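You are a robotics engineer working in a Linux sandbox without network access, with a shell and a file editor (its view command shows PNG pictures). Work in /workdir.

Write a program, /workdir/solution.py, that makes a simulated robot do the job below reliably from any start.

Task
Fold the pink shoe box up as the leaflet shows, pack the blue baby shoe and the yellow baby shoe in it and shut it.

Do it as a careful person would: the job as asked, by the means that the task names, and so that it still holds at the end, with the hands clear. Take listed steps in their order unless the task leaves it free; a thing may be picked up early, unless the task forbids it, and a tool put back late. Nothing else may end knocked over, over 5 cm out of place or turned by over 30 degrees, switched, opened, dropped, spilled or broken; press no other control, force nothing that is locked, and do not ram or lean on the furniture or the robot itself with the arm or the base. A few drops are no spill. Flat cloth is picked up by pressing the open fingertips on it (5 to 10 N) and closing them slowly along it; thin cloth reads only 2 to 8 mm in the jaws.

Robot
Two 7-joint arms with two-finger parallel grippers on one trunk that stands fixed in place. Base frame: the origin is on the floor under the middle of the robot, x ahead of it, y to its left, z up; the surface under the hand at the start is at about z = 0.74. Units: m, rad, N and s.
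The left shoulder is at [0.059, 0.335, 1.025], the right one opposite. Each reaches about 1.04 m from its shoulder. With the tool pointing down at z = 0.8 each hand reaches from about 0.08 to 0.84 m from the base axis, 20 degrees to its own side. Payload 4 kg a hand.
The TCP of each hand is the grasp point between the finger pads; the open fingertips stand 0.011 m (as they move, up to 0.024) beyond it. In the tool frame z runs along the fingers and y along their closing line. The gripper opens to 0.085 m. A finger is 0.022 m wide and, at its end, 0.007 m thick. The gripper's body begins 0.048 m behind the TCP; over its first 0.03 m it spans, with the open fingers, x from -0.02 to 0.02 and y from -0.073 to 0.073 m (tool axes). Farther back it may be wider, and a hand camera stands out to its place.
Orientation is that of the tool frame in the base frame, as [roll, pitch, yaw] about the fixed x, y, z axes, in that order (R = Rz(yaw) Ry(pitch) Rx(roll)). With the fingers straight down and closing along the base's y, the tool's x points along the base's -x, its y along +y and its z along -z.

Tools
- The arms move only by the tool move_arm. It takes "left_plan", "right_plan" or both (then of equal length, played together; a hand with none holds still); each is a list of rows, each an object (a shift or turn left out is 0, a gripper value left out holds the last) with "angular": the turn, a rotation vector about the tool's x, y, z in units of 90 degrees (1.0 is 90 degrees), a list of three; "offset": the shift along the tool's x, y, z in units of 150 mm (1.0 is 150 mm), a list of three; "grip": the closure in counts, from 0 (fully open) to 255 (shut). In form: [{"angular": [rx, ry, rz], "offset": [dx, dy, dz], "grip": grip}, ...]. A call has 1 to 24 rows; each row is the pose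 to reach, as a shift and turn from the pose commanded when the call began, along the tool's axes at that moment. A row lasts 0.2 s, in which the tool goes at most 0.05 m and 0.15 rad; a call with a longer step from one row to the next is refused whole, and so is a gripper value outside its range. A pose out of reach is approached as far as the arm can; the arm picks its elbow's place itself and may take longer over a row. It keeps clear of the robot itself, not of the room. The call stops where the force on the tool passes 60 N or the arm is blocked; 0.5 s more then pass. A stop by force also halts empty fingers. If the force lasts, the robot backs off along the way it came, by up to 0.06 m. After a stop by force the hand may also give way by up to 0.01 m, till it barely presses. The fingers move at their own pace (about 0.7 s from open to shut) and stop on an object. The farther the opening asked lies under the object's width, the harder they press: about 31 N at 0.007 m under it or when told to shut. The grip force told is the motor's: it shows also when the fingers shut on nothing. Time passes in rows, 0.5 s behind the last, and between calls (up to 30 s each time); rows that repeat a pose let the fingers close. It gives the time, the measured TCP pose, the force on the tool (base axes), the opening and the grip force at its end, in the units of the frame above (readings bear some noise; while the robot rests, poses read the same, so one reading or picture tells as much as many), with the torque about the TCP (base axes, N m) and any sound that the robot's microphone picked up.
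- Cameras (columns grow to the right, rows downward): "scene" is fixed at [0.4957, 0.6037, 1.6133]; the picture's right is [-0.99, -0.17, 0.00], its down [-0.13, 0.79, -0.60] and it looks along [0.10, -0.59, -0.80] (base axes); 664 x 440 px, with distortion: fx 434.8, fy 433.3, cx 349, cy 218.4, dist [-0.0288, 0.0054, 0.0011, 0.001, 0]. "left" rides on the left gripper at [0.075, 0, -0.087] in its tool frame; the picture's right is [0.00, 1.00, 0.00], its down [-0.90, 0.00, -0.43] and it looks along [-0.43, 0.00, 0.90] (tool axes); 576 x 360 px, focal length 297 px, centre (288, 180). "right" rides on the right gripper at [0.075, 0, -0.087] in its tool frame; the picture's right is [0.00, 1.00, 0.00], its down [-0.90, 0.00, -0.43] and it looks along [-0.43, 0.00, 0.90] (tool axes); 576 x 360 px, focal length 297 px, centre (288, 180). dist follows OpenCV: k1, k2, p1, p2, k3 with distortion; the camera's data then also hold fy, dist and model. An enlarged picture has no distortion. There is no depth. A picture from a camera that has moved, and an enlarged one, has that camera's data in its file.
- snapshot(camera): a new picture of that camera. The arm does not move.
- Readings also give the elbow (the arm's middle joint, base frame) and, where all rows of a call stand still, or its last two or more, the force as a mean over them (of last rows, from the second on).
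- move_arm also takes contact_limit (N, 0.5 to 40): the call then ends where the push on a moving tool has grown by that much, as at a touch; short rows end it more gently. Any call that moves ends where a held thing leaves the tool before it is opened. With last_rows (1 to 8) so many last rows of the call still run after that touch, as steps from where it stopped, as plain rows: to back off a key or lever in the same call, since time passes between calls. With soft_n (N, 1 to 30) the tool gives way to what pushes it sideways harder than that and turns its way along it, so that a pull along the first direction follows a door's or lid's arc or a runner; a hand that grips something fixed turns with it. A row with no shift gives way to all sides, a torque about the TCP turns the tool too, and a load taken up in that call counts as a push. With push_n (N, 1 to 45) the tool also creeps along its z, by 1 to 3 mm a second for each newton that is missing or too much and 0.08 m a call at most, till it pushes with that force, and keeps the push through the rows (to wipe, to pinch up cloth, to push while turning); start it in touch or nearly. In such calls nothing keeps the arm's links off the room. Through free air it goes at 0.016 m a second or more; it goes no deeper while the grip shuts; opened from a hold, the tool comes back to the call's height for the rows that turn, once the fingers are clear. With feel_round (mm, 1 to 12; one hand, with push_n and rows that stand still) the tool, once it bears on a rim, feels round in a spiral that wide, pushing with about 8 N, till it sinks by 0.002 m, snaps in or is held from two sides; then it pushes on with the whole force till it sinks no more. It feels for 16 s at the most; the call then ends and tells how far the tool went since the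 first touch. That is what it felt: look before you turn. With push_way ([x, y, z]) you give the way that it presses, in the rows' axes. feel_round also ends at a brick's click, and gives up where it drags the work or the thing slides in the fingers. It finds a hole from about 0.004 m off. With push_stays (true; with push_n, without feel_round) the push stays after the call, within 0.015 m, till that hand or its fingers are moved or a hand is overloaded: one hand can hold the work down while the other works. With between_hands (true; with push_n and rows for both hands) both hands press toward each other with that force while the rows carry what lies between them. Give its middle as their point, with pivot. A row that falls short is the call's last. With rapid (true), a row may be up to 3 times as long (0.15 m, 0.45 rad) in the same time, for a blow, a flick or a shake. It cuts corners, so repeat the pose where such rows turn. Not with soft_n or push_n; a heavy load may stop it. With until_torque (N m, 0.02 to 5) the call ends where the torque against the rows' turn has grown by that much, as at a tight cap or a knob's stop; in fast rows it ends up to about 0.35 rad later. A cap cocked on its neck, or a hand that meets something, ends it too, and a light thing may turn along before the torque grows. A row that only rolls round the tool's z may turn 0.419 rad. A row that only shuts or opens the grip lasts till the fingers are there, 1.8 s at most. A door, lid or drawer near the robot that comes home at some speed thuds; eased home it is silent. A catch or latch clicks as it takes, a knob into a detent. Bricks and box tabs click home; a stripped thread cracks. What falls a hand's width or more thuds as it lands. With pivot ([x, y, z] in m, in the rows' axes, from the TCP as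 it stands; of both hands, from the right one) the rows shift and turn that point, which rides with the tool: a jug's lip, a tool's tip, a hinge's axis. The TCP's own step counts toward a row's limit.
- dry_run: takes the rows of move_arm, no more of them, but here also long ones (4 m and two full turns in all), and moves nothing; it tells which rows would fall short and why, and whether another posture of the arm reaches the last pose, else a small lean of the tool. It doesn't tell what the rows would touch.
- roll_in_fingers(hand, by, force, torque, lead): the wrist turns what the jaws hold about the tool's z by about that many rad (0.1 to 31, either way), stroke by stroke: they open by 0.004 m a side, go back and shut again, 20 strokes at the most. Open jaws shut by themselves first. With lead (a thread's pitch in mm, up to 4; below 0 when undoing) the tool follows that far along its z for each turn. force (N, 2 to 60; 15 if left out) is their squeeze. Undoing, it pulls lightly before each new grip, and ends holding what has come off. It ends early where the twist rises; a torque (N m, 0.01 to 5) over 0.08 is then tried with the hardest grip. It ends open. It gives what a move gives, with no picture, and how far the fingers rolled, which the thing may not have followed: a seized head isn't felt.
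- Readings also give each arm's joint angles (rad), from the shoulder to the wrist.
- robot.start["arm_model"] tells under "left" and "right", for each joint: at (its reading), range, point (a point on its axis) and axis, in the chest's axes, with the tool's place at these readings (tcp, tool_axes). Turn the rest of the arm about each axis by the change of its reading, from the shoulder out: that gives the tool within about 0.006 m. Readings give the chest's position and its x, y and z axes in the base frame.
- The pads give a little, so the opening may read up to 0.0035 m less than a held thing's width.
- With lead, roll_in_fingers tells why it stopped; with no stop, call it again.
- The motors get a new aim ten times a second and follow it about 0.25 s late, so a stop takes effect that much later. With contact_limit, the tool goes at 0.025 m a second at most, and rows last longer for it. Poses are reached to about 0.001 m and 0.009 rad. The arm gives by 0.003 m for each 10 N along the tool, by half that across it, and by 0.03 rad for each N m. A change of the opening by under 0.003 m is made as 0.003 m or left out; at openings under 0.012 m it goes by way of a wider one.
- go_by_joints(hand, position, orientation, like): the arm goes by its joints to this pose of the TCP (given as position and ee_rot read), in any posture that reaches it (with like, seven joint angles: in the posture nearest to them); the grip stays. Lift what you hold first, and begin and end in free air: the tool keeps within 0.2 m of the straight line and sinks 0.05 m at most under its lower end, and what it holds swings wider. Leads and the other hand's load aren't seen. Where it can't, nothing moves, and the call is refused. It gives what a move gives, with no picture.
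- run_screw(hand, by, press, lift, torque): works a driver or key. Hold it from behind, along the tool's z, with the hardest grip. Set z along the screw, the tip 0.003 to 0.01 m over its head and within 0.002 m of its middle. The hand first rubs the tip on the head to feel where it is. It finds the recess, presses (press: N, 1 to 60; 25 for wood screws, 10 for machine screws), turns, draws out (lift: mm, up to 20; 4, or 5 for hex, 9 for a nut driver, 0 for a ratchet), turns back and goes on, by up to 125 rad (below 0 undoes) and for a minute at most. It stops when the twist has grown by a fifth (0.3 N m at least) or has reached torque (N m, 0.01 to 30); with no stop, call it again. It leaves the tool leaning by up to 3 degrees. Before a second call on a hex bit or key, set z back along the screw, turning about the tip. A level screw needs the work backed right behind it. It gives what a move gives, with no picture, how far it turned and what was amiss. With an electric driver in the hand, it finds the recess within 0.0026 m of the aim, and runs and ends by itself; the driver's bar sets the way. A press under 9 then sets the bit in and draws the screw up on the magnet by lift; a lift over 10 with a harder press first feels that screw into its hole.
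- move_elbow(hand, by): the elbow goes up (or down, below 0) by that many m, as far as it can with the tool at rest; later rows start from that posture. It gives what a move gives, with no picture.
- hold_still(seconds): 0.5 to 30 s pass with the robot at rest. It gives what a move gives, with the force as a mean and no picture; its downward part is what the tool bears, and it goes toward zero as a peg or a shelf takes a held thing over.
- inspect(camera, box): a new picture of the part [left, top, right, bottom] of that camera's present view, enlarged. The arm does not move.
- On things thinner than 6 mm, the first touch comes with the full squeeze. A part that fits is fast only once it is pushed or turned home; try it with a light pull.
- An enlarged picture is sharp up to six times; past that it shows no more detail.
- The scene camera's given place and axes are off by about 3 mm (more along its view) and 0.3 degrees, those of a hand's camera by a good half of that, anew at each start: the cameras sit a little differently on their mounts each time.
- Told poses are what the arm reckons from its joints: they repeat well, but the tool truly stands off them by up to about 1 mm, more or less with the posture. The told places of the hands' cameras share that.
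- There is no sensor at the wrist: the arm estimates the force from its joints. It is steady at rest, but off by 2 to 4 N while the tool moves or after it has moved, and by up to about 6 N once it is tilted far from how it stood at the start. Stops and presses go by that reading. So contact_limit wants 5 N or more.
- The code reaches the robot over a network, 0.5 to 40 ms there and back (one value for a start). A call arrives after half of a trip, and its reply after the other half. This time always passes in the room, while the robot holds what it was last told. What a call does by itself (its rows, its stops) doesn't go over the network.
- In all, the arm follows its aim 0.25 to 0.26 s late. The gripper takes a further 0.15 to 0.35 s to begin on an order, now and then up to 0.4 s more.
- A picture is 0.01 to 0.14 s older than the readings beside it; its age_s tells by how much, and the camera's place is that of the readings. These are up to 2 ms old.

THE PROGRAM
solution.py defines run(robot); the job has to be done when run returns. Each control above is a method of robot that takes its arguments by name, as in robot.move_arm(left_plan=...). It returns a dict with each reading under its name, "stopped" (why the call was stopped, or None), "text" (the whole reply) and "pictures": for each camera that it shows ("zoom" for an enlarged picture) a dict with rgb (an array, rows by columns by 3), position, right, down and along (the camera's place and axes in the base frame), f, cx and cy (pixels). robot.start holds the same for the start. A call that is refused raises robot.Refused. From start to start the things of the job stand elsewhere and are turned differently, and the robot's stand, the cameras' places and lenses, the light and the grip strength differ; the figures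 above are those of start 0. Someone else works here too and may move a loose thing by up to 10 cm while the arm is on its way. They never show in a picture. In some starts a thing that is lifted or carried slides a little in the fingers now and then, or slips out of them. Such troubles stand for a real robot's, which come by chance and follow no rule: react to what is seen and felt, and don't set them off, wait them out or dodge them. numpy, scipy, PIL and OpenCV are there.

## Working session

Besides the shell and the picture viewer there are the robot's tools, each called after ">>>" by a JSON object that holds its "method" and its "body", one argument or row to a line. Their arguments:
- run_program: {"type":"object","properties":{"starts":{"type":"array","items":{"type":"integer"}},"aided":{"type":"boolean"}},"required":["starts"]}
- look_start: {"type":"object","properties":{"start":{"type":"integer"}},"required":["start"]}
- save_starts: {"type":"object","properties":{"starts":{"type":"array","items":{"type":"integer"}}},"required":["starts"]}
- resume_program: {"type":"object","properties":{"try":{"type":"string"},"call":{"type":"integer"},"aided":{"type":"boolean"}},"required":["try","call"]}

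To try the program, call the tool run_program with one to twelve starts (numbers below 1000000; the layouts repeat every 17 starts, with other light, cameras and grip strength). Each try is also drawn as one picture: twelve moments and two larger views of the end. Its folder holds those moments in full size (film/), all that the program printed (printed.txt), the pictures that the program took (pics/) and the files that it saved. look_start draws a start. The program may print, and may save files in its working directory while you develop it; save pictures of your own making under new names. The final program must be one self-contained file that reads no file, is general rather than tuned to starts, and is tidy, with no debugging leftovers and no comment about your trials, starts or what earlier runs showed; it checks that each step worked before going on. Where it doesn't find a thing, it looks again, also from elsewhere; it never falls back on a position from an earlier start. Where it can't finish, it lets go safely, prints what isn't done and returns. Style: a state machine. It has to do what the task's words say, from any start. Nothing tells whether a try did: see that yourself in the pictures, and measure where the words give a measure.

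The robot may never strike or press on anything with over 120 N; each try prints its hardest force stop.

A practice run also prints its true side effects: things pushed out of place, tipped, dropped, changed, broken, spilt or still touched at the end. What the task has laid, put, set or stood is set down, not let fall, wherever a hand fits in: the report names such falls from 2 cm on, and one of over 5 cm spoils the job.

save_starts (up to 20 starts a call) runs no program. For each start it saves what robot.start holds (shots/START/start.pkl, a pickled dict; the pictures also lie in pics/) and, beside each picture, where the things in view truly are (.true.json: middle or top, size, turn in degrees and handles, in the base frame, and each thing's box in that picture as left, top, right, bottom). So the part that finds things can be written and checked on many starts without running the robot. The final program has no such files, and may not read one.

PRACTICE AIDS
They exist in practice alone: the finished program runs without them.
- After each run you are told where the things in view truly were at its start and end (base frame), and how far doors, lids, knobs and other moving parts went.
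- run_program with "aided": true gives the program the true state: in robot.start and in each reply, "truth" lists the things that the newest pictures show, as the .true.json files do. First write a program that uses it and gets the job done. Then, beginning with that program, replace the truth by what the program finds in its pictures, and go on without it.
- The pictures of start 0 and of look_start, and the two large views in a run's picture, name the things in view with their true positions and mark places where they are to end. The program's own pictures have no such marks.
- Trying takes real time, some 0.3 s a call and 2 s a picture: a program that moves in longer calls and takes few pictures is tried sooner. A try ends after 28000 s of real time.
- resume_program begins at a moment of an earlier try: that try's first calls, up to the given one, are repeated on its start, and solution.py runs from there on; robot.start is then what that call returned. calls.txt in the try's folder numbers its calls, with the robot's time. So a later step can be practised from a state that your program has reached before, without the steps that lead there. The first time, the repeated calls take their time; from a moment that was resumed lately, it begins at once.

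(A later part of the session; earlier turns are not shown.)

```bash
cd /workdir; ls; ls src; cat src/mk.sh; cat src/res.sh; wc -l src/*.py
```

```text
my
pics
runs
shots
solution.py
solution_068.py
solution_070.py
src
src_040
src_063
src_068
src_070
start0
a_base.py
b_vision.py
c_steps.py
d_job.py
dev_collect.py
dev_lib.py
dev_pack.py
dev_wrap.py
mk.sh
r1.py
res.sh
t1.py
x1.py
x2.py
x3.py
x4.py
x5.py
x6.py
x7.py
xlib.py
xlib2.py
#!/bin/bash
cd /workdir/src; cat a_base.py b_vision.py c_steps.py d_job.py "$@" > ../solution.py; python3 -m pyflakes ../solution.py 2>/dev/null; python3 -c "import ast;ast.parse(open('/workdir/solution.py').read())"
#!/bin/bash
# res.sh RUN N [extra.py]: dev build that resumes with the state saved as stateN.pkl (resume at call N-1); extra.py defines go(job)
cd /workdir/src
python3 - "$1" "$2" > /tmp/res_state.py <<'P'
import sys,pickle,numpy as np
s=pickle.load(open(f'/workdir/runs/{sys.argv[1]}/state{sys.argv[2]}.pkl','rb'))
def plain(x):
    if isinstance(x,dict): return {k:plain(v) for k,v in x.items()}
    if isinstance(x,set): return sorted(x)
    if isinstance(x,(tuple,list,np.ndarray)): return [plain(v) for v in x]
    return float(x) if isinstance(x,np.floating) else x
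print('\nSAVED=',plain(s))
print('''SAVED['mounts']={k:np.array(v) for k,v in SAVED['mounts'].items()}
def go(job):
    job.check('square'); job.run()
def run(robot):
    try:
        job=instrument(Job(robot)); restore(job,SAVED); go(job)
    except Exception: print(traceback.format_exc()[-900:])
''')
P
./mk.sh dev_wrap.py /tmp/res_state.py $3
  228 src/a_base.py
  359 src/b_vision.py
  327 src/c_steps.py
  441 src/d_job.py
   20 src/dev_collect.py
   65 src/dev_lib.py
   15 src/dev_pack.py
   58 src/dev_wrap.py
    8 src/r1.py
   19 src/t1.py
    4 src/x1.py
    4 src/x2.py
   19 src/x3.py
   41 src/x4.py
   16 src/x5.py
    6 src/x6.py
   11 src/x7.py
   23 src/xlib.py
   24 src/xlib2.py
 1688 total
```

```bash
cd /workdir; cat src/a_base.py
```

```text
"""Fold the pink shoe box, pack the two baby shoes in it and shut it.

Lengths are in mm and angles in degrees. The box frame has its origin on the
table under the middle of the box's floor: u runs toward the lid, v to the
left and w up. Paths are written for the left hand and mirrored for the right.

Card springs back, so each crease is bent well past the angle it is to keep.
The folds are made in the leaflet's order. The lid's wings and flap need the
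table as a support, so the back wall is folded by swinging the tray up while
the lid stays down; once they are folded too, the box is rocked upright.
"""
import re
from collections import Counter
from contextlib import suppress
from itertools import product

import cv2
import numpy as np
from scipy.spatial.transform import Rotation

HANDS = ('left', 'right')
SIGN = {'left': 1, 'right': -1}
OTHER = {'left': 'right', 'right': 'left'}
TABLE_Z = 740.0
FINGER = 10.6  # half the width of a finger
EASY_POSTURE = (-8, 31, -55, 94, 19, 75, 129)  # joint angles with the elbow up and out

# The blank: where its creases and edges lie while it is flat.
SKIN = 1.5  # half the thickness of the card
FLOOR_U, FLOOR_V, SIDE_U = 74.1, 96.5, 70.7
WALL, SIDE, RIDGE, INNER = 53.0, 53.5, 7.0, 50.6
LID, LID_V, WING, FLAP = 138.0, 91.8, 45.2, 44.5
FRONT_END = -(FLOOR_U + WALL + RIDGE + INNER)
LID_START = FLOOR_U + WALL
LID_END = LID_START + LID


class Trouble(Exception):
    """A step did not go as planned and has to be tried again."""


def sin(angle):
    return np.sin(np.radians(angle))


def cos(angle):
    return np.cos(np.radians(angle))


def rotation(vector):
    return Rotation.from_rotvec(np.radians(vector)).as_matrix()


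def wrap(angle, start=-180, period=360):
    return (angle - start) % period + start


class Frame:
    """A place on the table with a direction."""

    def __init__(self, x, y, yaw):
        self.origin = np.array([x, y, TABLE_Z])
        self.yaw = yaw
        self.axes = rotation([0, 0, yaw])

    def to_base(self, points):
        return np.asarray(points, float) @ self.axes.T + self.origin

    def to_local(self, points):
        return (np.asarray(points, float) - self.origin) @ self.axes

    def toward(self, other, share):
        x, y, _ = self.origin + share * (other.origin - self.origin)
        return Frame(x, y, self.yaw + share * (other.yaw - self.yaw))

    def moved(self, u, v):
        return Frame(*self.to_base([u, v, 0])[:2], self.yaw)

    def distance(self, other):
        return np.linalg.norm(self.origin - other.origin)

    def pose(self, hand, tip, heading=180, lean=(0, 0), gap=0):
        """A hand's pose: fingertip x, y, z, heading, lean in x and y, gap.

        The heading is the side its camera is on, the lean the way its wrist
        is tipped, and the gap the opening of its fingers.
        """
        mirror = np.array([1, SIGN[hand], 1])
        lean_x, lean_y, _ = self.axes @ (mirror * [*lean, 0])
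        heading = 180 + SIGN[hand] * (heading - 180) + self.yaw
        return np.array([*self.to_base(mirror * tip), heading, lean_x, lean_y, gap])

    def shifted(self, pose, shift):
        return pose + [*(self.axes @ shift), 0, 0, 0, 0]


# ------------------------------------------------------------------- the arms

def finger_reach(gap):
    """How far the fingertips stand beyond the TCP."""
    return np.sqrt(57.15 ** 2 - (gap / 2 - 5) ** 2) - 32.93


def tool_frame(pose):
    axes = rotation([-pose[5], pose[4], 0]) @ rotation([0, 0, pose[3]]) @ np.diag([1, -1, -1])
    return pose[:3] - axes[:, 2] * finger_reach(pose[6]), axes


def raised(pose, height):
    return np.array([*pose[:2], max(pose[2], TABLE_Z + height), *pose[3:]])


class Arms:
    """Moves both hands through lists of poses and keeps their readings."""

    def __init__(self, robot):
        self.robot = robot
        self.reading = robot.start
        self.clicked = False
        self.aim = {}
        for hand in HANDS:
            self.aim[hand] = self.measured(hand, 180 + SIGN[hand] * 125, self.width(hand))

    def width(self, hand):
        return np.clip(self.reading[hand + '_grip_width'] * 1000, 0, 85)

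    def measured(self, hand, near_heading, gap):
        axes = Rotation.from_euler('xyz', self.reading[hand + '_ee_rot']).as_matrix()
        tip = np.array(self.reading[hand + '_position']) * 1000 + axes[:, 2] * finger_reach(gap)
        up = -axes[:, 2]
        spread = max(np.hypot(up[0], up[1]), 1e-9)
        lean = up[:2] / spread * np.degrees(np.arctan2(spread, up[2]))
        side = rotation([-lean[1], lean[0], 0]).T @ axes[:, 0]
        heading = wrap(np.degrees(np.arctan2(side[1], side[0])), near_heading - 180)
        return np.array([*tip, heading, *lean, gap])

    def actual(self, hand):
        return self.measured(hand, self.aim[hand][3], self.aim[hand][6])

    def give(self, hand):
        """How far the hand is pushed off the place it was sent to."""
        return (self.actual(hand) - self.aim[hand])[:3]

    def rows(self, paths, step, turn):
        """Cuts the paths into rows; the hands pass their n-th poses together."""
        rows = {hand: [] for hand in paths}
        here = {hand: self.aim[hand] for hand in paths}
        for index in range(max(map(len, paths.values()))):
            there = {hand: path[min(index, len(path) - 1)] for hand, path in paths.items()}
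            count = 1
            for hand in paths:
                change = there[hand] - here[hand]
                tipping = np.hypot(change[4], change[5])
                count = max(count, (np.linalg.norm(change[:3]) + 0.42 * tipping) / step,
                            1.1 * np.hypot(change[3], tipping) / turn)
            count = int(np.ceil(count - 1e-6))
            for hand in paths:
                rows[hand] += list(np.linspace(here[hand], there[hand], count + 1)[1:])
            here = there
        return rows

    def plan(self, hand, rows):
        start, start_axes = tool_frame(self.aim[hand])
        plan = []
        for pose in rows:
            place, axes = tool_frame(pose)
            turn = Rotation.from_matrix(start_axes.T @ axes).as_rotvec()
            plan.append({'offset': ((place - start) @ start_axes / 150).tolist(),
                         'angular': (turn / (np.pi / 2)).tolist(),
                         'grip': int(np.clip(round(255 - 3 * pose[6]), 0, 255))})
        return plan

    def move(self, paths, step=40, turn=8, touch=None, carrying=False):
        """Plays the paths at `step` mm and `turn` degrees a row at the most.

        With `touch` (N) it ends at a contact and then returns True.
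        """
        rows = self.rows(paths, step, turn)
        while all(rows.values()):
            options = {hand + '_plan': self.plan(hand, part[:24]) for hand, part in rows.items()}
            if step > 48 or turn > 8.5:
                options['rapid'] = True
            if touch:
                options['contact_limit'] = touch
            self.note(self.robot.move_arm(**options))
            wanted = dict(self.aim)
            self.aim.update({hand: part[:24][-1] for hand, part in rows.items()})
            stop, text = self.reading['stopped'], self.reading['text']
            if not stop and 'out of reach' not in text:
                rows = {hand: part[24:] for hand, part in rows.items()}
                continue
            self.aim.update({hand: self.actual(hand) for hand in HANDS if stop or hand in rows})
            if stop and 'left the tool' in stop and not carrying:
                done = int(re.search(r'stopped in row (\d+)', text).group(1)) - 1
                rest = {hand: rows[hand][done:] if hand in rows else [wanted[hand]] for hand in HANDS}
                rows = self.rows(rest, max(step, 20), turn)
            elif stop and touch and 'left the tool' not in stop:
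                return True
            else:
                raise Trouble(stop or 'a pose is out of reach')
        return False

    def travel(self, goals, height):
        """Takes the hands over their goals, no lower than `height` on the way."""
        if any(self.aim[hand][2] < TABLE_Z + height - 5 for hand in goals):
            self.move({hand: [raised(self.aim[hand], height)] for hand in goals})
        self.move({hand: [raised(goal, height)] * 2 for hand, goal in goals.items()}, step=70, turn=20)

    def settle(self, hand, slack):
        """Turning a hand drags its elbow round; this takes it out of the other arm's way again.

        It also brings a hand in free air exactly to its aim.
        """
        dragged = np.degrees(self.reading[hand + '_joint angles'][2]) - EASY_POSTURE[2]
        if abs(dragged) > slack or np.linalg.norm(self.give(hand)) > 2:
            place, axes = tool_frame(self.aim[hand])
            like = [*EASY_POSTURE[:6], EASY_POSTURE[6] - SIGN[hand] * (self.aim[hand][3] - 180)]
            with suppress(self.robot.Refused):
                self.note(self.robot.go_by_joints(
                    hand=hand, position=(place / 1000).tolist(), like=np.radians(like).tolist(),
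                    orientation=Rotation.from_matrix(axes).as_euler('xyz').tolist()))

    def wait(self, seconds):
        self.note(self.robot.hold_still(seconds=seconds))

    def note(self, reading):
        self.reading = reading
        self.clicked |= bool(re.search(r'heard:.*click', reading['text']))
```

```bash
cd /workdir; cat src/b_vision.py
```

```text
# ------------------------------------------------------------ the box's shape

def flip(outline, u=1, v=1):
    return [(u * a, v * b) for a, b in outline]


def symmetric(half):
    return half + flip(half, v=-1)[::-1]


class Panel:
    """A piece of the blank. It folds up about the crease through its first corner."""

    def __init__(self, parent, outward, outline):
        self.parent = parent
        self.axis = np.cross([*outward, 0], [0, 0, 1])
        self.hinge = np.array([*outline[0], SKIN])
        self.outline = np.float32(outline)
        if cv2.contourArea(self.outline, True) < 0:
            self.outline = self.outline[::-1].copy()
        self.next = np.roll(self.outline, -1, 0)


def make_panels():
    """The floor and the back wall share a crease; the fold of each is its angle to the table."""
    ridge_end = -LID_START - RIDGE
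    tab = [(FRONT_END, 71), (-188, 69), (-188, 38), (FRONT_END, 36)]
    ear = [(SIDE_U, 99.3), (130.7, 99.3), (130.7, 137.5), (111, 147.8), (SIDE_U, 147.8)]
    side = [(SIDE_U, FLOOR_V), (SIDE_U, FLOOR_V + SIDE), (-SIDE_U, FLOOR_V + SIDE), (-SIDE_U, FLOOR_V)]
    wing = [(134, LID_V), (136, 101), (142, 110), (152, 119), (167, 128), (183, 137), (242, 137), (259, LID_V)]
    panels = {
        'floor': Panel(None, (-1, 0), symmetric([(FLOOR_U, FLOOR_V), (-FLOOR_U, FLOOR_V)])),
        'front': Panel('floor', (-1, 0), symmetric([(-FLOOR_U, 97.8), (-LID_START, 97.8)])),
        'ridge': Panel('front', (-1, 0), symmetric([(-LID_START, 94), (ridge_end, 94)])),
        'inner': Panel('ridge', (-1, 0), symmetric([(ridge_end, 94), (FRONT_END, 91)] + tab)),
        'back': Panel(None, (1, 0), symmetric([(FLOOR_U, 97.2), (LID_START, 97.2)])),
        'lid': Panel('back', (1, 0), symmetric([(LID_START, 93.2), (LID_END, 93.2)])),
        'flap': Panel('lid', (1, 0), symmetric([(LID_END, 88), (LID_END + FLAP, 76.2)]))}
    for hand, v in SIGN.items():
        panels[hand + ' side'] = Panel('floor', (0, v), flip(side, v=v))
        panels[hand + ' front ear'] = Panel(hand + ' side', (-1, 0), flip(ear, -1, v))
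        panels[hand + ' back ear'] = Panel(hand + ' side', (1, 0), flip(ear, 1, v))
        panels[hand + ' wing'] = Panel('lid', (0, v), flip(wing, v=v))
    return panels


def make_faces():
    """Each panel's two faces and its edges, and whether they are pink: cut edges are not."""
    def level(points, w):
        return [(*point, w) for point in points]

    faces = []
    for name, panel in PANELS.items():
        faces += [(name, level(panel.outline, 2 * SKIN), 1), (name, level(panel.outline[::-1], 0), 1)]
        for a, b in zip(panel.outline, panel.next):
            creased = any(cv2.pointPolygonTest(other.outline, ((a + b) / 2).tolist(), True) > -0.1
                          for other in PANELS.values() if other is not panel)
            faces.append((name, level([a, b], 0) + level([b, a], 2 * SKIN), int(creased)))
    for v in SIGN.values():
        slot = [(-68.7, 53.5 * v - 18.5), (-65, 53.5 * v - 18.5), (-65, 53.5 * v + 18.5), (-68.7, 53.5 * v + 18.5)]
        faces.append(('floor', level(slot, 2 * SKIN + 0.01), 0))
    return faces


def make_marks():
    """Points along the panels' outlines: the two corners that each lies between, and its share of the way."""
    marks = []
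    for face in FACE_CORNERS:
        if np.ptp(CORNERS[face, 2]) == 0:
            for a, b in zip(face, np.roll(face, -1)):
                length = np.linalg.norm(CORNERS[a] - CORNERS[b])
                marks += [(a, b, along / length) for along in np.arange(2.5, length - 2, 4)]
    return map(np.array, zip(*marks))


PANELS = make_panels()
FACES = make_faces()
CORNERS = np.vstack([corners for _, corners, _ in FACES])
CORNER_PANEL = np.array([list(PANELS).index(name) for name, corners, _ in FACES for _ in corners])
FACE_CORNERS = np.split(np.arange(len(CORNERS)), np.cumsum([len(corners) for _, corners, _ in FACES])[:-1])
MARK_FROM, MARK_TO, MARK_SHARE = make_marks()


class Box:
    """Where the box stands and how far each crease is folded."""

    def __init__(self, frame, folds=()):
        self.frame = frame
        self.folds = dict(folds)

    def folded(self, folds):
        return Box(self.frame, {**self.folds, **folds})

    def corners(self):
        return self.place(CORNERS, CORNER_PANEL)

    def place(self, points, panels):
        """Where points of the flat blank are now; `panels` numbers the panel of each."""
        placed = {None: (self.frame.axes, self.frame.origin)}
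        for name, panel in PANELS.items():
            axes, origin = placed[panel.parent]
            if name in self.folds:
                turn = rotation(panel.axis * self.folds[name])
                axes, origin = axes @ turn, origin + axes @ (panel.hinge - turn @ panel.hinge)
            placed[name] = axes, origin
        axes, origins = (np.array(part)[panels] for part in zip(*(placed[name] for name in PANELS)))
        return np.einsum('nij,nj->ni', axes, points) + origins


# --------------------------------------------------------------------- seeing

TABLE_HUE = -0.23, -0.13  # log of red and of blue over green, in white light
ROUGH = 100  # from this doubt on, a shoe's place is only roughly known


def sample(image, pixels, outside=0):
    x, y = np.float32(pixels).reshape(-1, pixels.shape[-2], 2).transpose(2, 0, 1)
    return cv2.remap(image, x, y, cv2.INTER_LINEAR, borderValue=outside).reshape(pixels.shape[:-1])


def opened(mask, size):
    return cv2.morphologyEx(np.uint8(mask), cv2.MORPH_OPEN, np.ones((size, size))) > 0


class View:
    """A picture with its camera. `mount` is the camera's shift and turn off its told place."""

    def __init__(self, camera, picture, mount):
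        self.camera, self.mount = camera, mount
        self.place = np.array(picture['position']) * 1000
        self.axes = np.array([picture['right'], picture['down'], picture['along']])
        self.focus = np.array([picture['f'], picture.get('fy', picture['f'])])
        self.centre = np.array([picture['cx'], picture['cy']]) - 0.5
        rgb = np.float32(picture['rgb'])
        if 'dist' in picture:
            lens = np.array([[self.focus[0], 0, self.centre[0]], [0, self.focus[1], self.centre[1]], [0, 0, 1]])
            rgb = cv2.undistort(rgb, lens, np.array(picture['dist']))
        self.rgb = cv2.GaussianBlur(rgb, (0, 0), 0.7)
        red, green, blue = self.rgb.transpose(2, 0, 1)
        self.purple = red + blue - 2 * green
        warm, cool = np.log((red + 8) / (green + 8)), np.log((blue + 8) / (green + 8))
        greenish = (warm < -0.05) & (warm + cool < -0.15) & (green > 40)
        if greenish.sum() > 3000:
            warm += TABLE_HUE[0] - np.median(warm[greenish])
            cool += TABLE_HUE[1] - np.median(cool[greenish])
        self.pink = np.float32(np.clip((warm + cool) / 0.36, 0, 1) * np.clip(warm / 0.2, 0, 1))
        self.table = (warm + cool < -0.14) & (warm < -0.08)
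        self.dyed = {'blue': (cool - warm > 0.27) & (cool > 0.07), 'yellow': (cool < -0.45) & (warm > 0)}
        self.plain = (self.pink < 0.5) & ~self.table
        self.evidence = np.float32(np.where(opened(self.plain, 7), 0, 2 * self.pink - 1))

    def project(self, points, mount=None):
        mount = self.mount if mount is None else mount
        local = (points - self.place) @ self.axes.T @ rotation(mount[3:]).T + mount[:3]
        return local[..., :2] / np.maximum(local[..., 2:], 10) * self.focus + self.centre

    def on_level(self, pixels, height):
        """Where the pixels' rays meet the level `height` over the table."""
        axes = rotation(self.mount[3:]) @ self.axes
        place = self.place - self.mount[:3] @ axes
        rays = np.column_stack([(pixels - self.centre) / self.focus, np.ones(len(pixels))]) @ axes
        return place + rays * (TABLE_Z + height - place[2]) / np.minimum(rays[:, 2:], -1e-3)

    def draw(self, corners):
        """How pink each pixel would be with the box's corners at these places."""
        rows, columns = self.pink.shape
        image = np.zeros((2 * rows, 2 * columns), np.uint8)
        pixels = np.float32(2 * self.project(corners) + 0.5)
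        for index in np.argsort([corners[face, 2].mean() for face in FACE_CORNERS]):
            outline = pixels[FACE_CORNERS[index]]
            if cv2.contourArea(outline, True) < 0:
                cv2.fillPoly(image, [np.int32(outline * 8)], 255 * FACES[index][2], shift=3)
        return np.float32(cv2.resize(image, (columns, rows), interpolation=cv2.INTER_AREA)) / 255

    def marks(self, corners, mount=None):
        """Points along the panels' outlines, as pixels."""
        return self.project(corners[MARK_FROM] + MARK_SHARE[:, None] * (corners[MARK_TO] - corners[MARK_FROM]), mount)

    def match_edges(self, corners, reach):
        """Finds the pink's border beside each mark at which the drawn box has one.

        Returns those marks, their outward directions, and the border's distances.
        """
        pixels, drawn, ends = self.marks(corners), self.draw(corners), self.project(corners)
        outward = (ends[MARK_TO] - ends[MARK_FROM])[:, ::-1] * [-1, 1]
        outward /= np.linalg.norm(outward, axis=1, keepdims=True) + 1e-9
        outward[sample(drawn, pixels + outward) > sample(drawn, pixels - outward)] *= -1
        inside, outside = (sample(drawn, pixels + np.multiply.outer(steps, outward), np.nan)
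                           for steps in ([-2.5, -1.2], [1.2, 2]))
        chosen = np.flatnonzero((inside.min(0) > 0.7) & (outside.max(0) < 0.3))
        if not chosen.size:
            return chosen, np.zeros((0, 2)), np.zeros(0)
        steps = np.arange(-reach - 2, reach + 2.1, 0.5)
        across = pixels[chosen] + np.multiply.outer(steps, outward[chosen])
        pink, purple = sample(self.pink, across, np.nan), sample(self.purple, across)
        fall = purple[2:-4] - purple[4:-2] + 0.5 * (purple[1:-5] - purple[5:-1])
        before, peak, after = fall[:-2], fall[1:-1], fall[2:]
        border = (peak > before) & (peak >= after) & (peak > 12) & (pink[:-8] > 0.6) & (pink[8:] < 0.5)
        places = np.where(border, steps[4:-4, None] + 0.25 * (after - before) / (2 * peak - before - after + 1e-6), 99)
        nearest = places[np.abs(places).argmin(0), np.arange(chosen.size)]
        found = nearest < 99
        return chosen[found], outward[chosen[found]], nearest[found]

    def misfit(self, box):
        """The share of the box's picture that is plainly not where it should be.

        Dark pink is not taken for card, since the black gripper reflects the card's colour.
        """
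        drawn = self.draw(box.corners()) > 0.5
        _, patches = cv2.connectedComponents(np.uint8((self.pink > 0.5) & (self.rgb[..., 0] > 70)))
        card = np.isin(patches, patches[drawn]) & (patches > 0)
        wrong = opened(drawn & self.table | ~drawn & card, 6)
        return wrong.sum() / max(drawn.sum(), 10000)


def fit_box(views, box, calibrate=False):
    """Fits the box's place and folds to the edges in the views; if asked, the cameras' mounts too."""
    names, cameras = list(box.folds), sorted({view.camera for view in views}) if calibrate else []
    mounts = {view.camera: view.mount for view in views}
    values = np.concatenate([[*box.frame.origin[:2], box.frame.yaw, *box.folds.values()],
                             *(mounts[camera] for camera in cameras)])
    spread = np.array([5] * 3 + [1] * len(names) + [0.5, 0.5, 0.5, 0.05, 0.05, 0.05] * len(cameras))
    first = np.concatenate([values[:3 + len(names)], np.zeros(6 * len(cameras))])

    def unpack(values):
        return (Box(Frame(*values[:3]), zip(names, values[3:])),
                {**mounts, **dict(zip(cameras, values[3 + len(names):].reshape(-1, 6)))})

    def offsets(values, matches):
        trial, trial_mounts = unpack(values)
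        corners = trial.corners()
        return np.concatenate([(view.marks(corners, trial_mounts[view.camera])[chosen] * outward).sum(1)
                               for view, (chosen, outward, _) in zip(views, matches)])

    for reach in (14, 10, 7, 5, 3, 3, 3):
        matches = [view.match_edges(box.corners(), reach) for view in views]
        misses = np.concatenate([distances for _, _, distances in matches])
        here = offsets(values, matches)
        slopes = np.array([offsets(values + 0.01 * unit, matches) - here for unit in np.eye(len(values))]) / 0.01
        weighted = slopes / (1 + (3 * misses / reach) ** 2)
        values = values + np.linalg.solve(weighted @ slopes.T + np.diag(spread ** -2.0),
                                          weighted @ misses + (first - values) / spread ** 2)
        box, fitted = unpack(values)
        for view in views:
            view.mount = fitted[view.camera]
    return box


def agreement(views, box):
    """Pink pixels less table pixels under the box's picture."""
    corners = box.corners()
    return sum((view.draw(corners) * view.evidence).sum() for view in views)


def find_fold(views, box, crease):
    """The box with that angle for one crease which looks most like the views."""
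    now = box.folds[crease]
    trials = [box.folded({crease: angle}) for angle in np.arange(wrap(now, -30, 4), 150, 4)]
    return max(trials, key=lambda trial: agreement(views, trial) - abs(trial.folds[crease] - now))


def search_box(views, box):
    """Looks all over the table for the place where the box covers the most pink."""
    spots = np.array([(u, v, SKIN, number) for u in range(-180, 310, 20) for v in range(-140, 141, 20)
                      for number, panel in enumerate(PANELS.values())
                      if cv2.pointPolygonTest(panel.outline, (u, v), False) > 0])
    points = Box(Frame(0, 0, 0), box.folds).place(spots[:, :3], np.int32(spots[:, 3]))
    maps = [cv2.GaussianBlur(np.where(view.table, -1, view.pink), (0, 0), 3) for view in views]
    best, size = np.array([480.0, 0, 0]), np.array([240, 300, 90])
    for count in (33, 7, 7):
        steps = np.linspace(-1, 1, count)
        places = np.array([(*(best[:2] + size[:2] * [x, y]), 0) for x in steps for y in steps])
        scores = np.array([sum(sample(image, view.project(points @ rotation([0, 0, yaw]).T + places[:, None])).sum(1)
                               for view, image in zip(views, maps)) for yaw in best[2] + size[2] * steps])
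        turn, place = np.unravel_index(scores.argmax(), scores.shape)
        best = np.array([*places[place, :2], best[2] + size[2] * steps[turn]])
        size = 3 * size / (count - 1)
    return Box(Frame(*best), box.folds)


def refold(views, box, creases):
    for crease in 2 * list(creases):
        box = find_fold(views, box, crease)
    return box


def measure_box(views, guess, creases):
    return fit_box(views, refold(views, fit_box(views, guess), creases))


def is_seen(views, box):
    return max(view.misfit(box) for view in views) < 0.03 and agreement(views, box) > 20000


class Shoe(Frame):
    """A shoe's place; its length lies along u. `doubt` is how far its size was off."""

    def __init__(self, x, y, yaw, doubt=0):
        super().__init__(x, y, yaw)
        self.doubt = doubt

    def spine(self):
        return self.to_base([[u, 0, 0] for u in range(-30, 31, 10)])

    def distance_to(self, points):
        return np.linalg.norm(points[:, None] - self.spine(), axis=2).min(1)


def measure_shoe(view, patch, height):
    """The shoe that a patch of the picture would be, as a list; empty if it is cut off or of the wrong size."""
    if not patch.any() or patch[[0, -1]].any() or patch[:, [0, -1]].any():
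        return []
    points = view.on_level(np.argwhere(patch)[:, ::-1], height)[:, :2]
    axes = np.linalg.eigh(np.cov(points.T))[1]
    low, high = (points @ axes).min(0), (points @ axes).max(0)
    width, length = high - low
    yaw = np.degrees(np.arctan2(axes[1, 1], axes[0, 1]))
    shoe = Shoe(*(axes @ (low + high) / 2), yaw, np.hypot(width - 48, length - 105))
    return [shoe] if 28 < width < 85 and 75 < length < 145 else []


def patches_of(mask, least):
    _, labels, stats, _ = cv2.connectedComponentsWithStats(np.uint8(mask))
    return [labels == index for index in 1 + np.flatnonzero(stats[1:, cv2.CC_STAT_AREA] > least)]


def find_shoes(view, colour):
    """The patches like a shoe, partly in this colour and partly white."""
    dyed = opened(view.dyed[colour], 3)
    found = []
    for patch in patches_of(dyed, 80):
        white = view.plain & ~dyed & (view.rgb.min(2) > 0.6 * np.median(view.rgb[patch].max(1)))
        joined = cv2.morphologyEx(np.uint8(dyed | white), cv2.MORPH_CLOSE, np.ones((3, 3)))
        _, parts = cv2.connectedComponents(np.uint8(opened(joined, 5)))
        whole = (parts == np.bincount(parts[patch]).argmax()) & (parts > 0)
        if 0.06 * whole.sum() < white[whole].sum() < 0.9 * whole.sum():
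            found += measure_shoe(view, whole, 17)
    return found


def find_soles(view):
    """The white patches like the sole of a shoe that has tumbled over."""
    white = view.plain & ~view.dyed['blue'] & ~view.dyed['yellow']
    found = []
    for level in range(80, 210, 25):
        for patch in patches_of(opened(white & (view.rgb.min(2) > level), 7), 600):
            around = (cv2.dilate(np.uint8(patch), np.ones((17, 17))) > cv2.dilate(np.uint8(patch), np.ones((9, 9))))
            if view.plain[around].mean() < 0.4:
                found += [shoe for shoe in measure_shoe(view, patch, 24) if shoe.doubt < 14]
    return found


def find_glimpses(view, colour):
    """Rough places of patches in this colour: a shoe that leans on a wall shows no true outline."""
    places = [view.on_level(np.argwhere(patch)[:, ::-1], 45).mean(0)[:2]
              for patch in patches_of(opened(view.dyed[colour], 3), 300)]
    return [Shoe(*place, 0, ROUGH + np.linalg.norm(place - view.place[:2])) for place in places]
```

```bash
cd /workdir; cat src/c_steps.py
```

```text
# ---------------------------------------------------------------- the folding

def back_and_up(angle):
    """The u, w direction of a front panel that is folded up by this angle."""
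    return np.array([-cos(angle), sin(angle)])


def on_inner_wall(front, slope, along):
    """A point on the inner wall's outside; `slope` is the sum of the three folds."""
    ridge = min(front + 82, front + 0.85 * (slope - front))
    return ([-FLOOR_U, SKIN] + WALL * back_and_up(front) + RIDGE * back_and_up(ridge)
            + (along - RIDGE) * back_and_up(slope) + SKIN * back_and_up(slope - 90))


ROLLED_OVER = on_inner_wall(84, 180, 42) - [0, 2]


def on_tray(tilt, along, up):
    """A u, w point over the floor, `along` from the back crease, with the floor tipped up by `tilt`."""
    return [FLOOR_U, SKIN] + along * back_and_up(tilt) + up * back_and_up(tilt + 90)


def on_lid(back, slope, along, inward=0):
    """A u, w point beside the lid; `slope` is the sum of the two folds."""
    return np.array([FLOOR_U + WALL * cos(back) + along * cos(slope) - inward * sin(slope),
                     SKIN + WALL * sin(back) + along * sin(slope) + inward * cos(slope)])


class Folder:
    """The motions that work on the box, which stands at `box`."""

    def __init__(self, arms, box, confirm):
        self.arms = arms
        self.box = box
        self.confirm = confirm

    def approach(self, goals, height=100):
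        """Hovers, makes sure that the box is still there, and goes down."""
        self.arms.travel(goals, height)
        for hand in goals:
            self.arms.settle(hand, 70)
        self.confirm()
        self.arms.move({hand: [goal] for hand, goal in goals.items()})

    def hold_and_approach(self, hand, goal, spot, heading=180, lean=(0, 10), depth=9, height=100):
        """Brings a hand to its goal; the other one pins the card to the table."""
        holder = OTHER[hand]
        self.approach({hand: goal, holder: self.box.pose(holder, (*spot, 14), heading, lean)}, height)
        held = self.box.pose(holder, (*spot, -depth), heading, lean)
        self.arms.move({holder: [held]}, step=7)
        if abs(self.arms.give(holder)[2] - depth - 2 * SKIN - FINGER * sin(abs(lean[0]))) > 5:
            raise Trouble('the holding hand is not on the card')
        return held

    def slide_to(self, goal, standing, height):
        """Slides the card to the goal between both hands; `standing` names the sides that are up."""
        def beside(frame, hand, out, w=-0.3):
            edge, lean = (FLOOR_V + SKIN, 14) if hand in standing else (FLOOR_V + SIDE, 0)
            tip = (0, edge + FINGER * cos(lean) + out + max(w, 0) * sin(lean), w)
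            return frame.pose(hand, tip, 270, (0, lean), 70)

        start = self.box
        count = int(max(abs(goal.yaw - start.yaw) / 3, start.distance(goal) / 15)) + 1
        way = [start.toward(goal, share) for share in np.linspace(0, 1, count + 1)]
        self.approach({hand: beside(start, hand, 12, 15) for hand in HANDS}, height)
        self.arms.move({hand: [beside(start, hand, out) for out in (12, -4, -4)] for hand in HANDS}, step=6)
        self.arms.move({hand: [beside(frame, hand, -4) for frame in way]
                        + [beside(goal, hand, out) for out in (-4, -1, 5)]
                        + [beside(goal, hand, 5, 20)] for hand in HANDS})

    def fold_over(self, hand, u, hinge, width, top, spot):
        """Prises a panel up by its edge, gets under it and lays it over to `top`."""
        def edge(out, w, lean):
            tip = (u, hinge + out + FINGER * cos(lean), w - FINGER * sin(lean))
            return self.box.pose(hand, tip, 270, (0, lean))

        def arc(angle, radius, under, lean):
            return edge(radius * cos(angle) + under * sin(angle),
                        SKIN + radius * sin(angle) - under * cos(angle), lean)

        move, holder, radius = self.arms.move, OTHER[hand], width - 9
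        held = self.hold_and_approach(hand, edge(width + 8, 10, 0), spot, depth=13)
        braced = self.box.shifted(held, [0, 5 * SIGN[hand], 0])
        prise = [arc(angle, width - min(13, 17 - angle / 7), max(-0.2, 2 - angle / 4), 0) for angle in range(0, 61, 5)]
        move({hand: [edge(width + 8, -0.5, 0), edge(width, -0.5, 0)] + prise,
              holder: [held, held] + [braced] * (len(prise) - 1) + [held]}, step=6)
        move({hand: [arc(55, width + 4.5, 4, 0), edge(width + 6, 25, 12), edge(width + 6, 10.5, 25),
                     edge(width - 8, 10.5, 25), arc(40, radius, SKIN, 35)]}, step=12)
        over = [arc(angle, radius, SKIN, min(35, 73.5 - 0.35 * angle)) for angle in [*range(50, top - 5, 12), top]]
        move({hand: over}, step=12)
        self.arms.wait(5)
        move({hand: over[-2:3:-2] + [arc(75, radius, 6, 35)]}, step=25)

    def fold_side(self, hand):
        self.fold_over(hand, -25, FLOOR_V, SIDE, 153, (30, 35))

    def fold_wing(self, hand):
        self.fold_over(hand, 218, LID_V, WING, 165, (158, 40))

    def fold_ears(self, hand, ears):
        """Swings ears in, each lying loosely between the jaws.

        `ears` lists their ends of the side (-1 front, 1 back) and angles.
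        """
        def around(end, angle, gap, w=21.5, push=0):
            tip = (end * (SIDE_U + 45 * cos(angle)), FLOOR_V + 0.4 - 45 * sin(angle) - push, w)
            return self.box.pose(hand, tip, 270 + end * (90 - angle), (0, 1), gap)

        for number, (end, angle) in enumerate(ears):
            start = around(end, angle + 4, 44)
            if number == 0:
                self.hold_and_approach(hand, raised(start, 75), (240, 65), 180, (8, 12), 5)
            else:
                self.arms.travel({hand: start}, 75)
            self.arms.move({hand: [start]})
            swing = [around(end, a, 7) for a in [angle + 6] * 4 + [*np.linspace(angle + 12, 150, 11), 150]]
            self.arms.move({hand: swing}, step=50, turn=20)
            self.arms.wait(3.5)
            back = [around(end, a, 7, push=push) for a, push in ((135, 0), (120, 1), (105, 2), (92, 2), (92, 2))]
            self.arms.move({hand: back + [around(end, 90, 24, push=2)] * 4 + [around(end, 90, 24, 76)]},
                           step=50, turn=20)

    def hold_for_front(self, hand, goal):
        return self.hold_and_approach(hand, goal, (26, 27), 360, (28, 0), 11, 120)

    def astride(self, hand, point, gap, lean=0):
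        """The jaws stand across the front wall, the inner fingertip at this u, w point."""
        return self.box.pose(hand, (point[0] - gap / 2, 32, point[1]), 270, (0, lean), gap)

    def raise_front(self, hand):
        """Prises the front edge up in three strokes, each with the finger further under it."""
        def face(point, v=20):
            return self.box.pose(hand, (point[0] - FINGER, v, max(point[1], -0.3)))

        def stroke(under, way, v=20):
            return [face(on_inner_wall(front, slope, RIDGE + INNER) + [lead, -under], v) for front, slope, lead in way]

        def back_off(w):
            return [face((FRONT_END - 8, height)) for height in (self.arms.aim[hand][2] - TABLE_Z, w)]

        move, holder = self.arms.move, OTHER[hand]
        held = self.hold_for_front(hand, face((FRONT_END - 10, 10)))
        braced = self.box.shifted(held, [-6, 0, 0])
        move({hand: [face((FRONT_END + ahead, w)) for ahead, w in ((-10, 1.5), (-2, 1.5), (1, 0), (8, -0.3))],
              holder: [held, held, held, braced]}, step=5)
        felt = 7.2 + self.arms.give(hand)[0]
        if abs(felt) < 5:
            self.box = self.box.moved(felt, 0)
        move({hand: stroke(1.5, ((0, 8, 8), (0, 16, 8.5), (1, 25, 8.5), (4, 35, 7.5), (7, 44, 6.5)))}, step=4)
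        move({hand: back_off(1.5), holder: [held]}, step=12)
        move({hand: stroke(3.5, ((0, 5, -1), (0, 5, 6), (0, 16, 7), (2, 28, 6.5), (5, 42, 5.5), (8, 60, 4),
                                 (10, 84, 2.5))), holder: [held] + [braced] * 4 + [held]}, step=5)
        move({hand: back_off(6)}, step=15)
        move({hand: stroke(18, ((0, 26, 0), (3, 42, 2), (8, 62, 3), (13, 86, 3)), 32)}, step=6)
        move({hand: [face(on_inner_wall(front, front + 78, 40) + 1.5 * back_and_up(front + 168), 32)
                     for front in range(24, 85, 12)] + [face(ROLLED_OVER, 32)]}, step=6)

    def tuck_front(self, hand):
        """Turns the inner wall down over the ears while the outer finger keeps the front wall up."""
        def tuck(front, slope, outer_finger):
            point = ([-FLOOR_U, SKIN] + WALL * back_and_up(front) + RIDGE * back_and_up(front + 70)
                     + 37 * back_and_up(slope) + back_and_up(slope + 90))
            return self.astride(hand, point, point[0] - outer_finger)

        move = self.arms.move
        move({hand: [self.astride(hand, ROLLED_OVER, 0)]})
        move({hand: [self.astride(hand, ROLLED_OVER, gap) for gap in np.linspace(8, ROLLED_OVER[0] + 104, 8)]}, step=5)
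        move({hand: [tuck(80, 188, -104), tuck(80, 198, -102), tuck(80, 208, -96)]}, step=5)
        move({hand: [tuck(82, 215, -84), tuck(85, 225, -80), tuck(87, 235, -78)]}, step=5)
        if self.arms.give(hand)[2] > 11:
            raise Trouble('the inner wall is caught on an ear')
        move({hand: [self.astride(hand, (-48, w), 32) for w in (20, 10)]}, step=5)

    def reach_for_front(self, hand):
        self.hold_for_front(hand, self.astride(hand, (-46, 11), 44))

    def lock_front(self, hand):
        """Pinches the doubled wall, which brings the tabs to their slots, and presses them in."""
        def pinch(gap, lean=20, w=14, u=-69):
            return [self.astride(hand, (u + gap / 2, w), gap, lean)] * 4

        def press(w, v=62):
            return self.box.pose(presser, (-69, v, w), 450, (0, 28))

        move, presser = self.arms.move, OTHER[hand]
        for _ in range(4):
            move({hand: pinch(32, 0, 11, -64)})
            move({hand: pinch(0, 0, 11, -66) * 2 + pinch(0, 0) + pinch(0)}, turn=4)
            if self.arms.width(hand) < 12:
                break
        if not 5 < self.arms.width(hand) < 12:
            raise Trouble('the inner wall is not against the front wall')
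        move({hand: pinch(16)[:2],
              presser: [self.box.pose(presser, tip, 360, (28, 0)) for tip in ((35, 27, 30), (60, 40, 90))]})
        move({presser: [self.box.pose(presser, (20, 110, 100), 450, (10, 28)), press(100, 110), press(72)]},
             step=60, turn=18)
        for attempt in range(4):
            if attempt % 2:
                move({hand: pinch(0)})
            move({presser: [press(64), press(54), press(54)]}, step=5)
            if attempt:
                move({hand: pinch(0) + pinch(16)})
            move({presser: [press(44)] * 8}, step=3)
            move({presser: [press(70)]}, step=10)
            if self.arms.clicked:
                break
        move({hand: pinch(30)[:3] + [self.box.shifted(pinch(30)[0], [0, 20 * SIGN[hand], 90])],
              presser: [press(80, 70)] * 3 + [press(120, 110)]}, step=20)

    def fold_back(self, hand, start, top=88, rest=44):
        """Grips a side and swings the tray up toward the back wall, which stays on the table with the lid."""
        def on_side(tilt, gap, away=0, lean=-42):
            u, w = on_tray(tilt, 50 - away * sin(lean), 33 + away * cos(lean))
            return self.box.pose(hand, (u, FLOOR_V, w), 180, (tilt + lean, 0), gap)

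        move = self.arms.move
        self.hold_and_approach(hand, on_side(start, 36, 45, -10), (200, 45), 180, (22, 12), 6, 125)
        move({hand: [on_side(start, 36, 45)]})
        move({hand: [on_side(start, 36)] + [on_side(start, 0)] * 5}, step=15)
        move({hand: [on_side(tilt, 0) for tilt in np.linspace(start, top, 13)]}, step=25)
        self.arms.wait(6)
        move({hand: [on_side(tilt, 0) for tilt in np.linspace(top, rest, 7)]
              + [on_side(rest, 36)] * 4 + [on_side(rest, 36, 50)]}, step=25)

    def crease_flap(self, hand, top=104):
        """Bends the flap just so far that it stays springy and can hold the lid."""
        def edge(out, w, v):
            return self.box.pose(hand, (LID_END + out + FINGER, v, w), 180, (0, 6))

        def arc(angle, radius, under, v):
            return edge(radius * cos(angle) + under * sin(angle),
                        SKIN + radius * sin(angle) - under * cos(angle), v)

        def hook(angle):
            return edge(FLAP * cos(angle) + SKIN * sin(angle) - 2, FLAP * sin(angle) - 10.5, 60)

        move, holder, radius = self.arms.move, OTHER[hand], FLAP - 9
        held = self.hold_and_approach(hand, edge(FLAP + 8, 10, 30), (139, -15), 180, (-15, 8), 7)
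        prise = [arc(angle, radius, max(-0.2, 1.8 - angle / 5), 30) for angle in range(5, 61, 5)]
        move({hand: [edge(out, -0.3, 30) for out in (FLAP + 8, FLAP, radius)] + prise,
              holder: [held, held, self.box.shifted(held, [6, 0, 0])]}, step=6)
        move({hand: [arc(55, FLAP + 4.5, 4, 30), edge(FLAP + 6, 25, 30), edge(FLAP + 6, 8, 60), edge(FLAP - 4, 8, 60)]
              + [hook(angle) for angle in (35, 50, 65, 80)] + [arc(top, 33, SKIN, 60)], holder: [held]}, step=10)
        self.arms.wait(1)
        move({hand: [hook(70), hook(45), edge(38, 60, 60)]}, step=25)

    def stand_up(self, hand, tilt):
        """Presses the tray down, so that the box rocks back onto its floor."""
        def over_floor(tilt, up):
            u, w = on_tray(tilt, 55, up)
            return self.box.pose(hand, (u, 20, w), 180, (tilt / 2, 0))

        self.approach({hand: over_floor(tilt, 25)}, 150)
        self.arms.move({hand: [over_floor(angle, 4) for angle in np.linspace(tilt, 0, 5)]}, step=5)

    def shut_lid(self, hand, back, lid, height, gap=84, v=38):
        """One hand swings the lid over; the other stops the box and tucks the flap in.

        `back` and `lid` are the folds as they rest. A lid that has sprung open
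        is creased already: it is pushed at its crease, so that the back wall rises first.
        """
        def across(lean):
            return np.array([cos(lean), -sin(lean)])

        def finger(point, lean, spin=0):
            half = gap / 2 + 3
            u, w = point + half * sin(spin) * across(lean)
            return self.box.pose(hand, (u, v - half * cos(spin), w), 180 + spin, (lean, 0), gap)

        def behind(back, overlap, lean, clear=-1):
            corner = on_lid(back, back, LID, -SKIN)
            return finger(corner + (FINGER + clear) * across(lean) + overlap * across(lean + 90), lean)

        def push(slope, along, lean, spin=0, back=90):
            thickness = FINGER * cos(spin) + 3.5 * sin(spin)
            return finger(on_lid(back, slope, along, -SKIN) + thickness * across(lean), lean, spin)

        def clamp(ajar, rear_finger=(FLOOR_U + SKIN, 42)):
            return finger(rear_finger - (gap + 3) * across(ajar + 8), ajar + 8, 90)

        def feel(limit, obstacle):
            if np.linalg.norm(self.arms.give(hand)) > limit:
                raise Trouble(obstacle)

        def front(u, w, lean):
            return self.box.pose(helper, (u - FINGER * cos(lean), 0, w - FINGER * sin(lean)), 180, (-lean, 0), 76)

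        def on_flap(ajar, bend, push_in=0):
            slope = 180 - ajar + bend
            point = on_lid(90, 180 - ajar, LID) + 26 * across(-slope) + SKIN * across(90 - slope)
            return front(*(point + push_in * across(ajar - 15)), 15)

        move, helper, wall = self.arms.move, OTHER[hand], -FLOOR_U - SKIN
        if back + lid < 95:
            u, w = on_lid(back, back + lid, LID)
            start = min(np.degrees(np.arctan2(w, u - FLOOR_U)) - 3, 68)
            clear, near = behind(start, 22, -5, 24), behind(start, 22, 0, 14)
            strokes = ([behind(*way) for way in np.linspace((start, 22, 0), (70, 15, 14), 5)],
                       [behind(80, 17, 18), push(92, 116, 22), push(98, 104, 26), push(104, 92, 30),
                        push(110, 84, 32), push(118, 82, 34)],
                       [push(118 + k, 82, 34, 15 * k) for k in range(1, 7)],
                       [push(134, 82, 34, 90), push(144, 82, 34, 90), clamp(26)])
        else:
            swing = [push(angle + lid + 4, 10, 24, 0, angle) for angle in np.linspace(back, 92, 6)]
            clear, near = (self.box.shifted(swing[0], [u, 0, 0]) for u in (16, 6))
            strokes = (swing, [push(154, 40, 24), push(156, 80, 24)],
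                       [push(156, 80, 23, spin) for spin in range(15, 91, 15)],
                       [clamp(18, (86, 54)), clamp(26, (84, 40)), clamp(26)])
        self.approach({helper: front(wall - 14, 40, 35), hand: clear}, height)
        move({helper: [front(wall, 40, 35)], hand: [near]}, step=10)
        for stroke in strokes:
            move({hand: stroke}, step=15)
            feel(9, 'the lid is caught on a wall')
        move({helper: [front(-112, 50, 35), front(-118, 100, 25), front(-105, 135, 15)]}, step=25)
        move({helper: [on_flap(26, bend, 0.15 * max(0, bend - 60))
                       for bend in (20, 40, 55, 65, 75, 85, 95, 102, 108)]}, step=8)
        move({hand: [clamp(ajar) for ajar in (22, 18, 14)],
              helper: [on_flap(ajar, 108, 7) for ajar in (23, 19, 15)]}, step=6)
        move({helper: [on_flap(15, 108, -8), front(-115, 70, 15)]}, step=10)
        move({hand: [clamp(8), clamp(4)]}, step=5)
        feel(3.5, 'the flap stands on the front wall')
        move({hand: [clamp(0), clamp(-4)]}, step=5)
        feel(4.8, 'the flap lies outside the front wall')
        self.arms.wait(8)
        move({hand: [self.box.shifted(clamp(-4), shift) for shift in ([3, 0, 9], [8, 0, 40])]}, step=6)
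```

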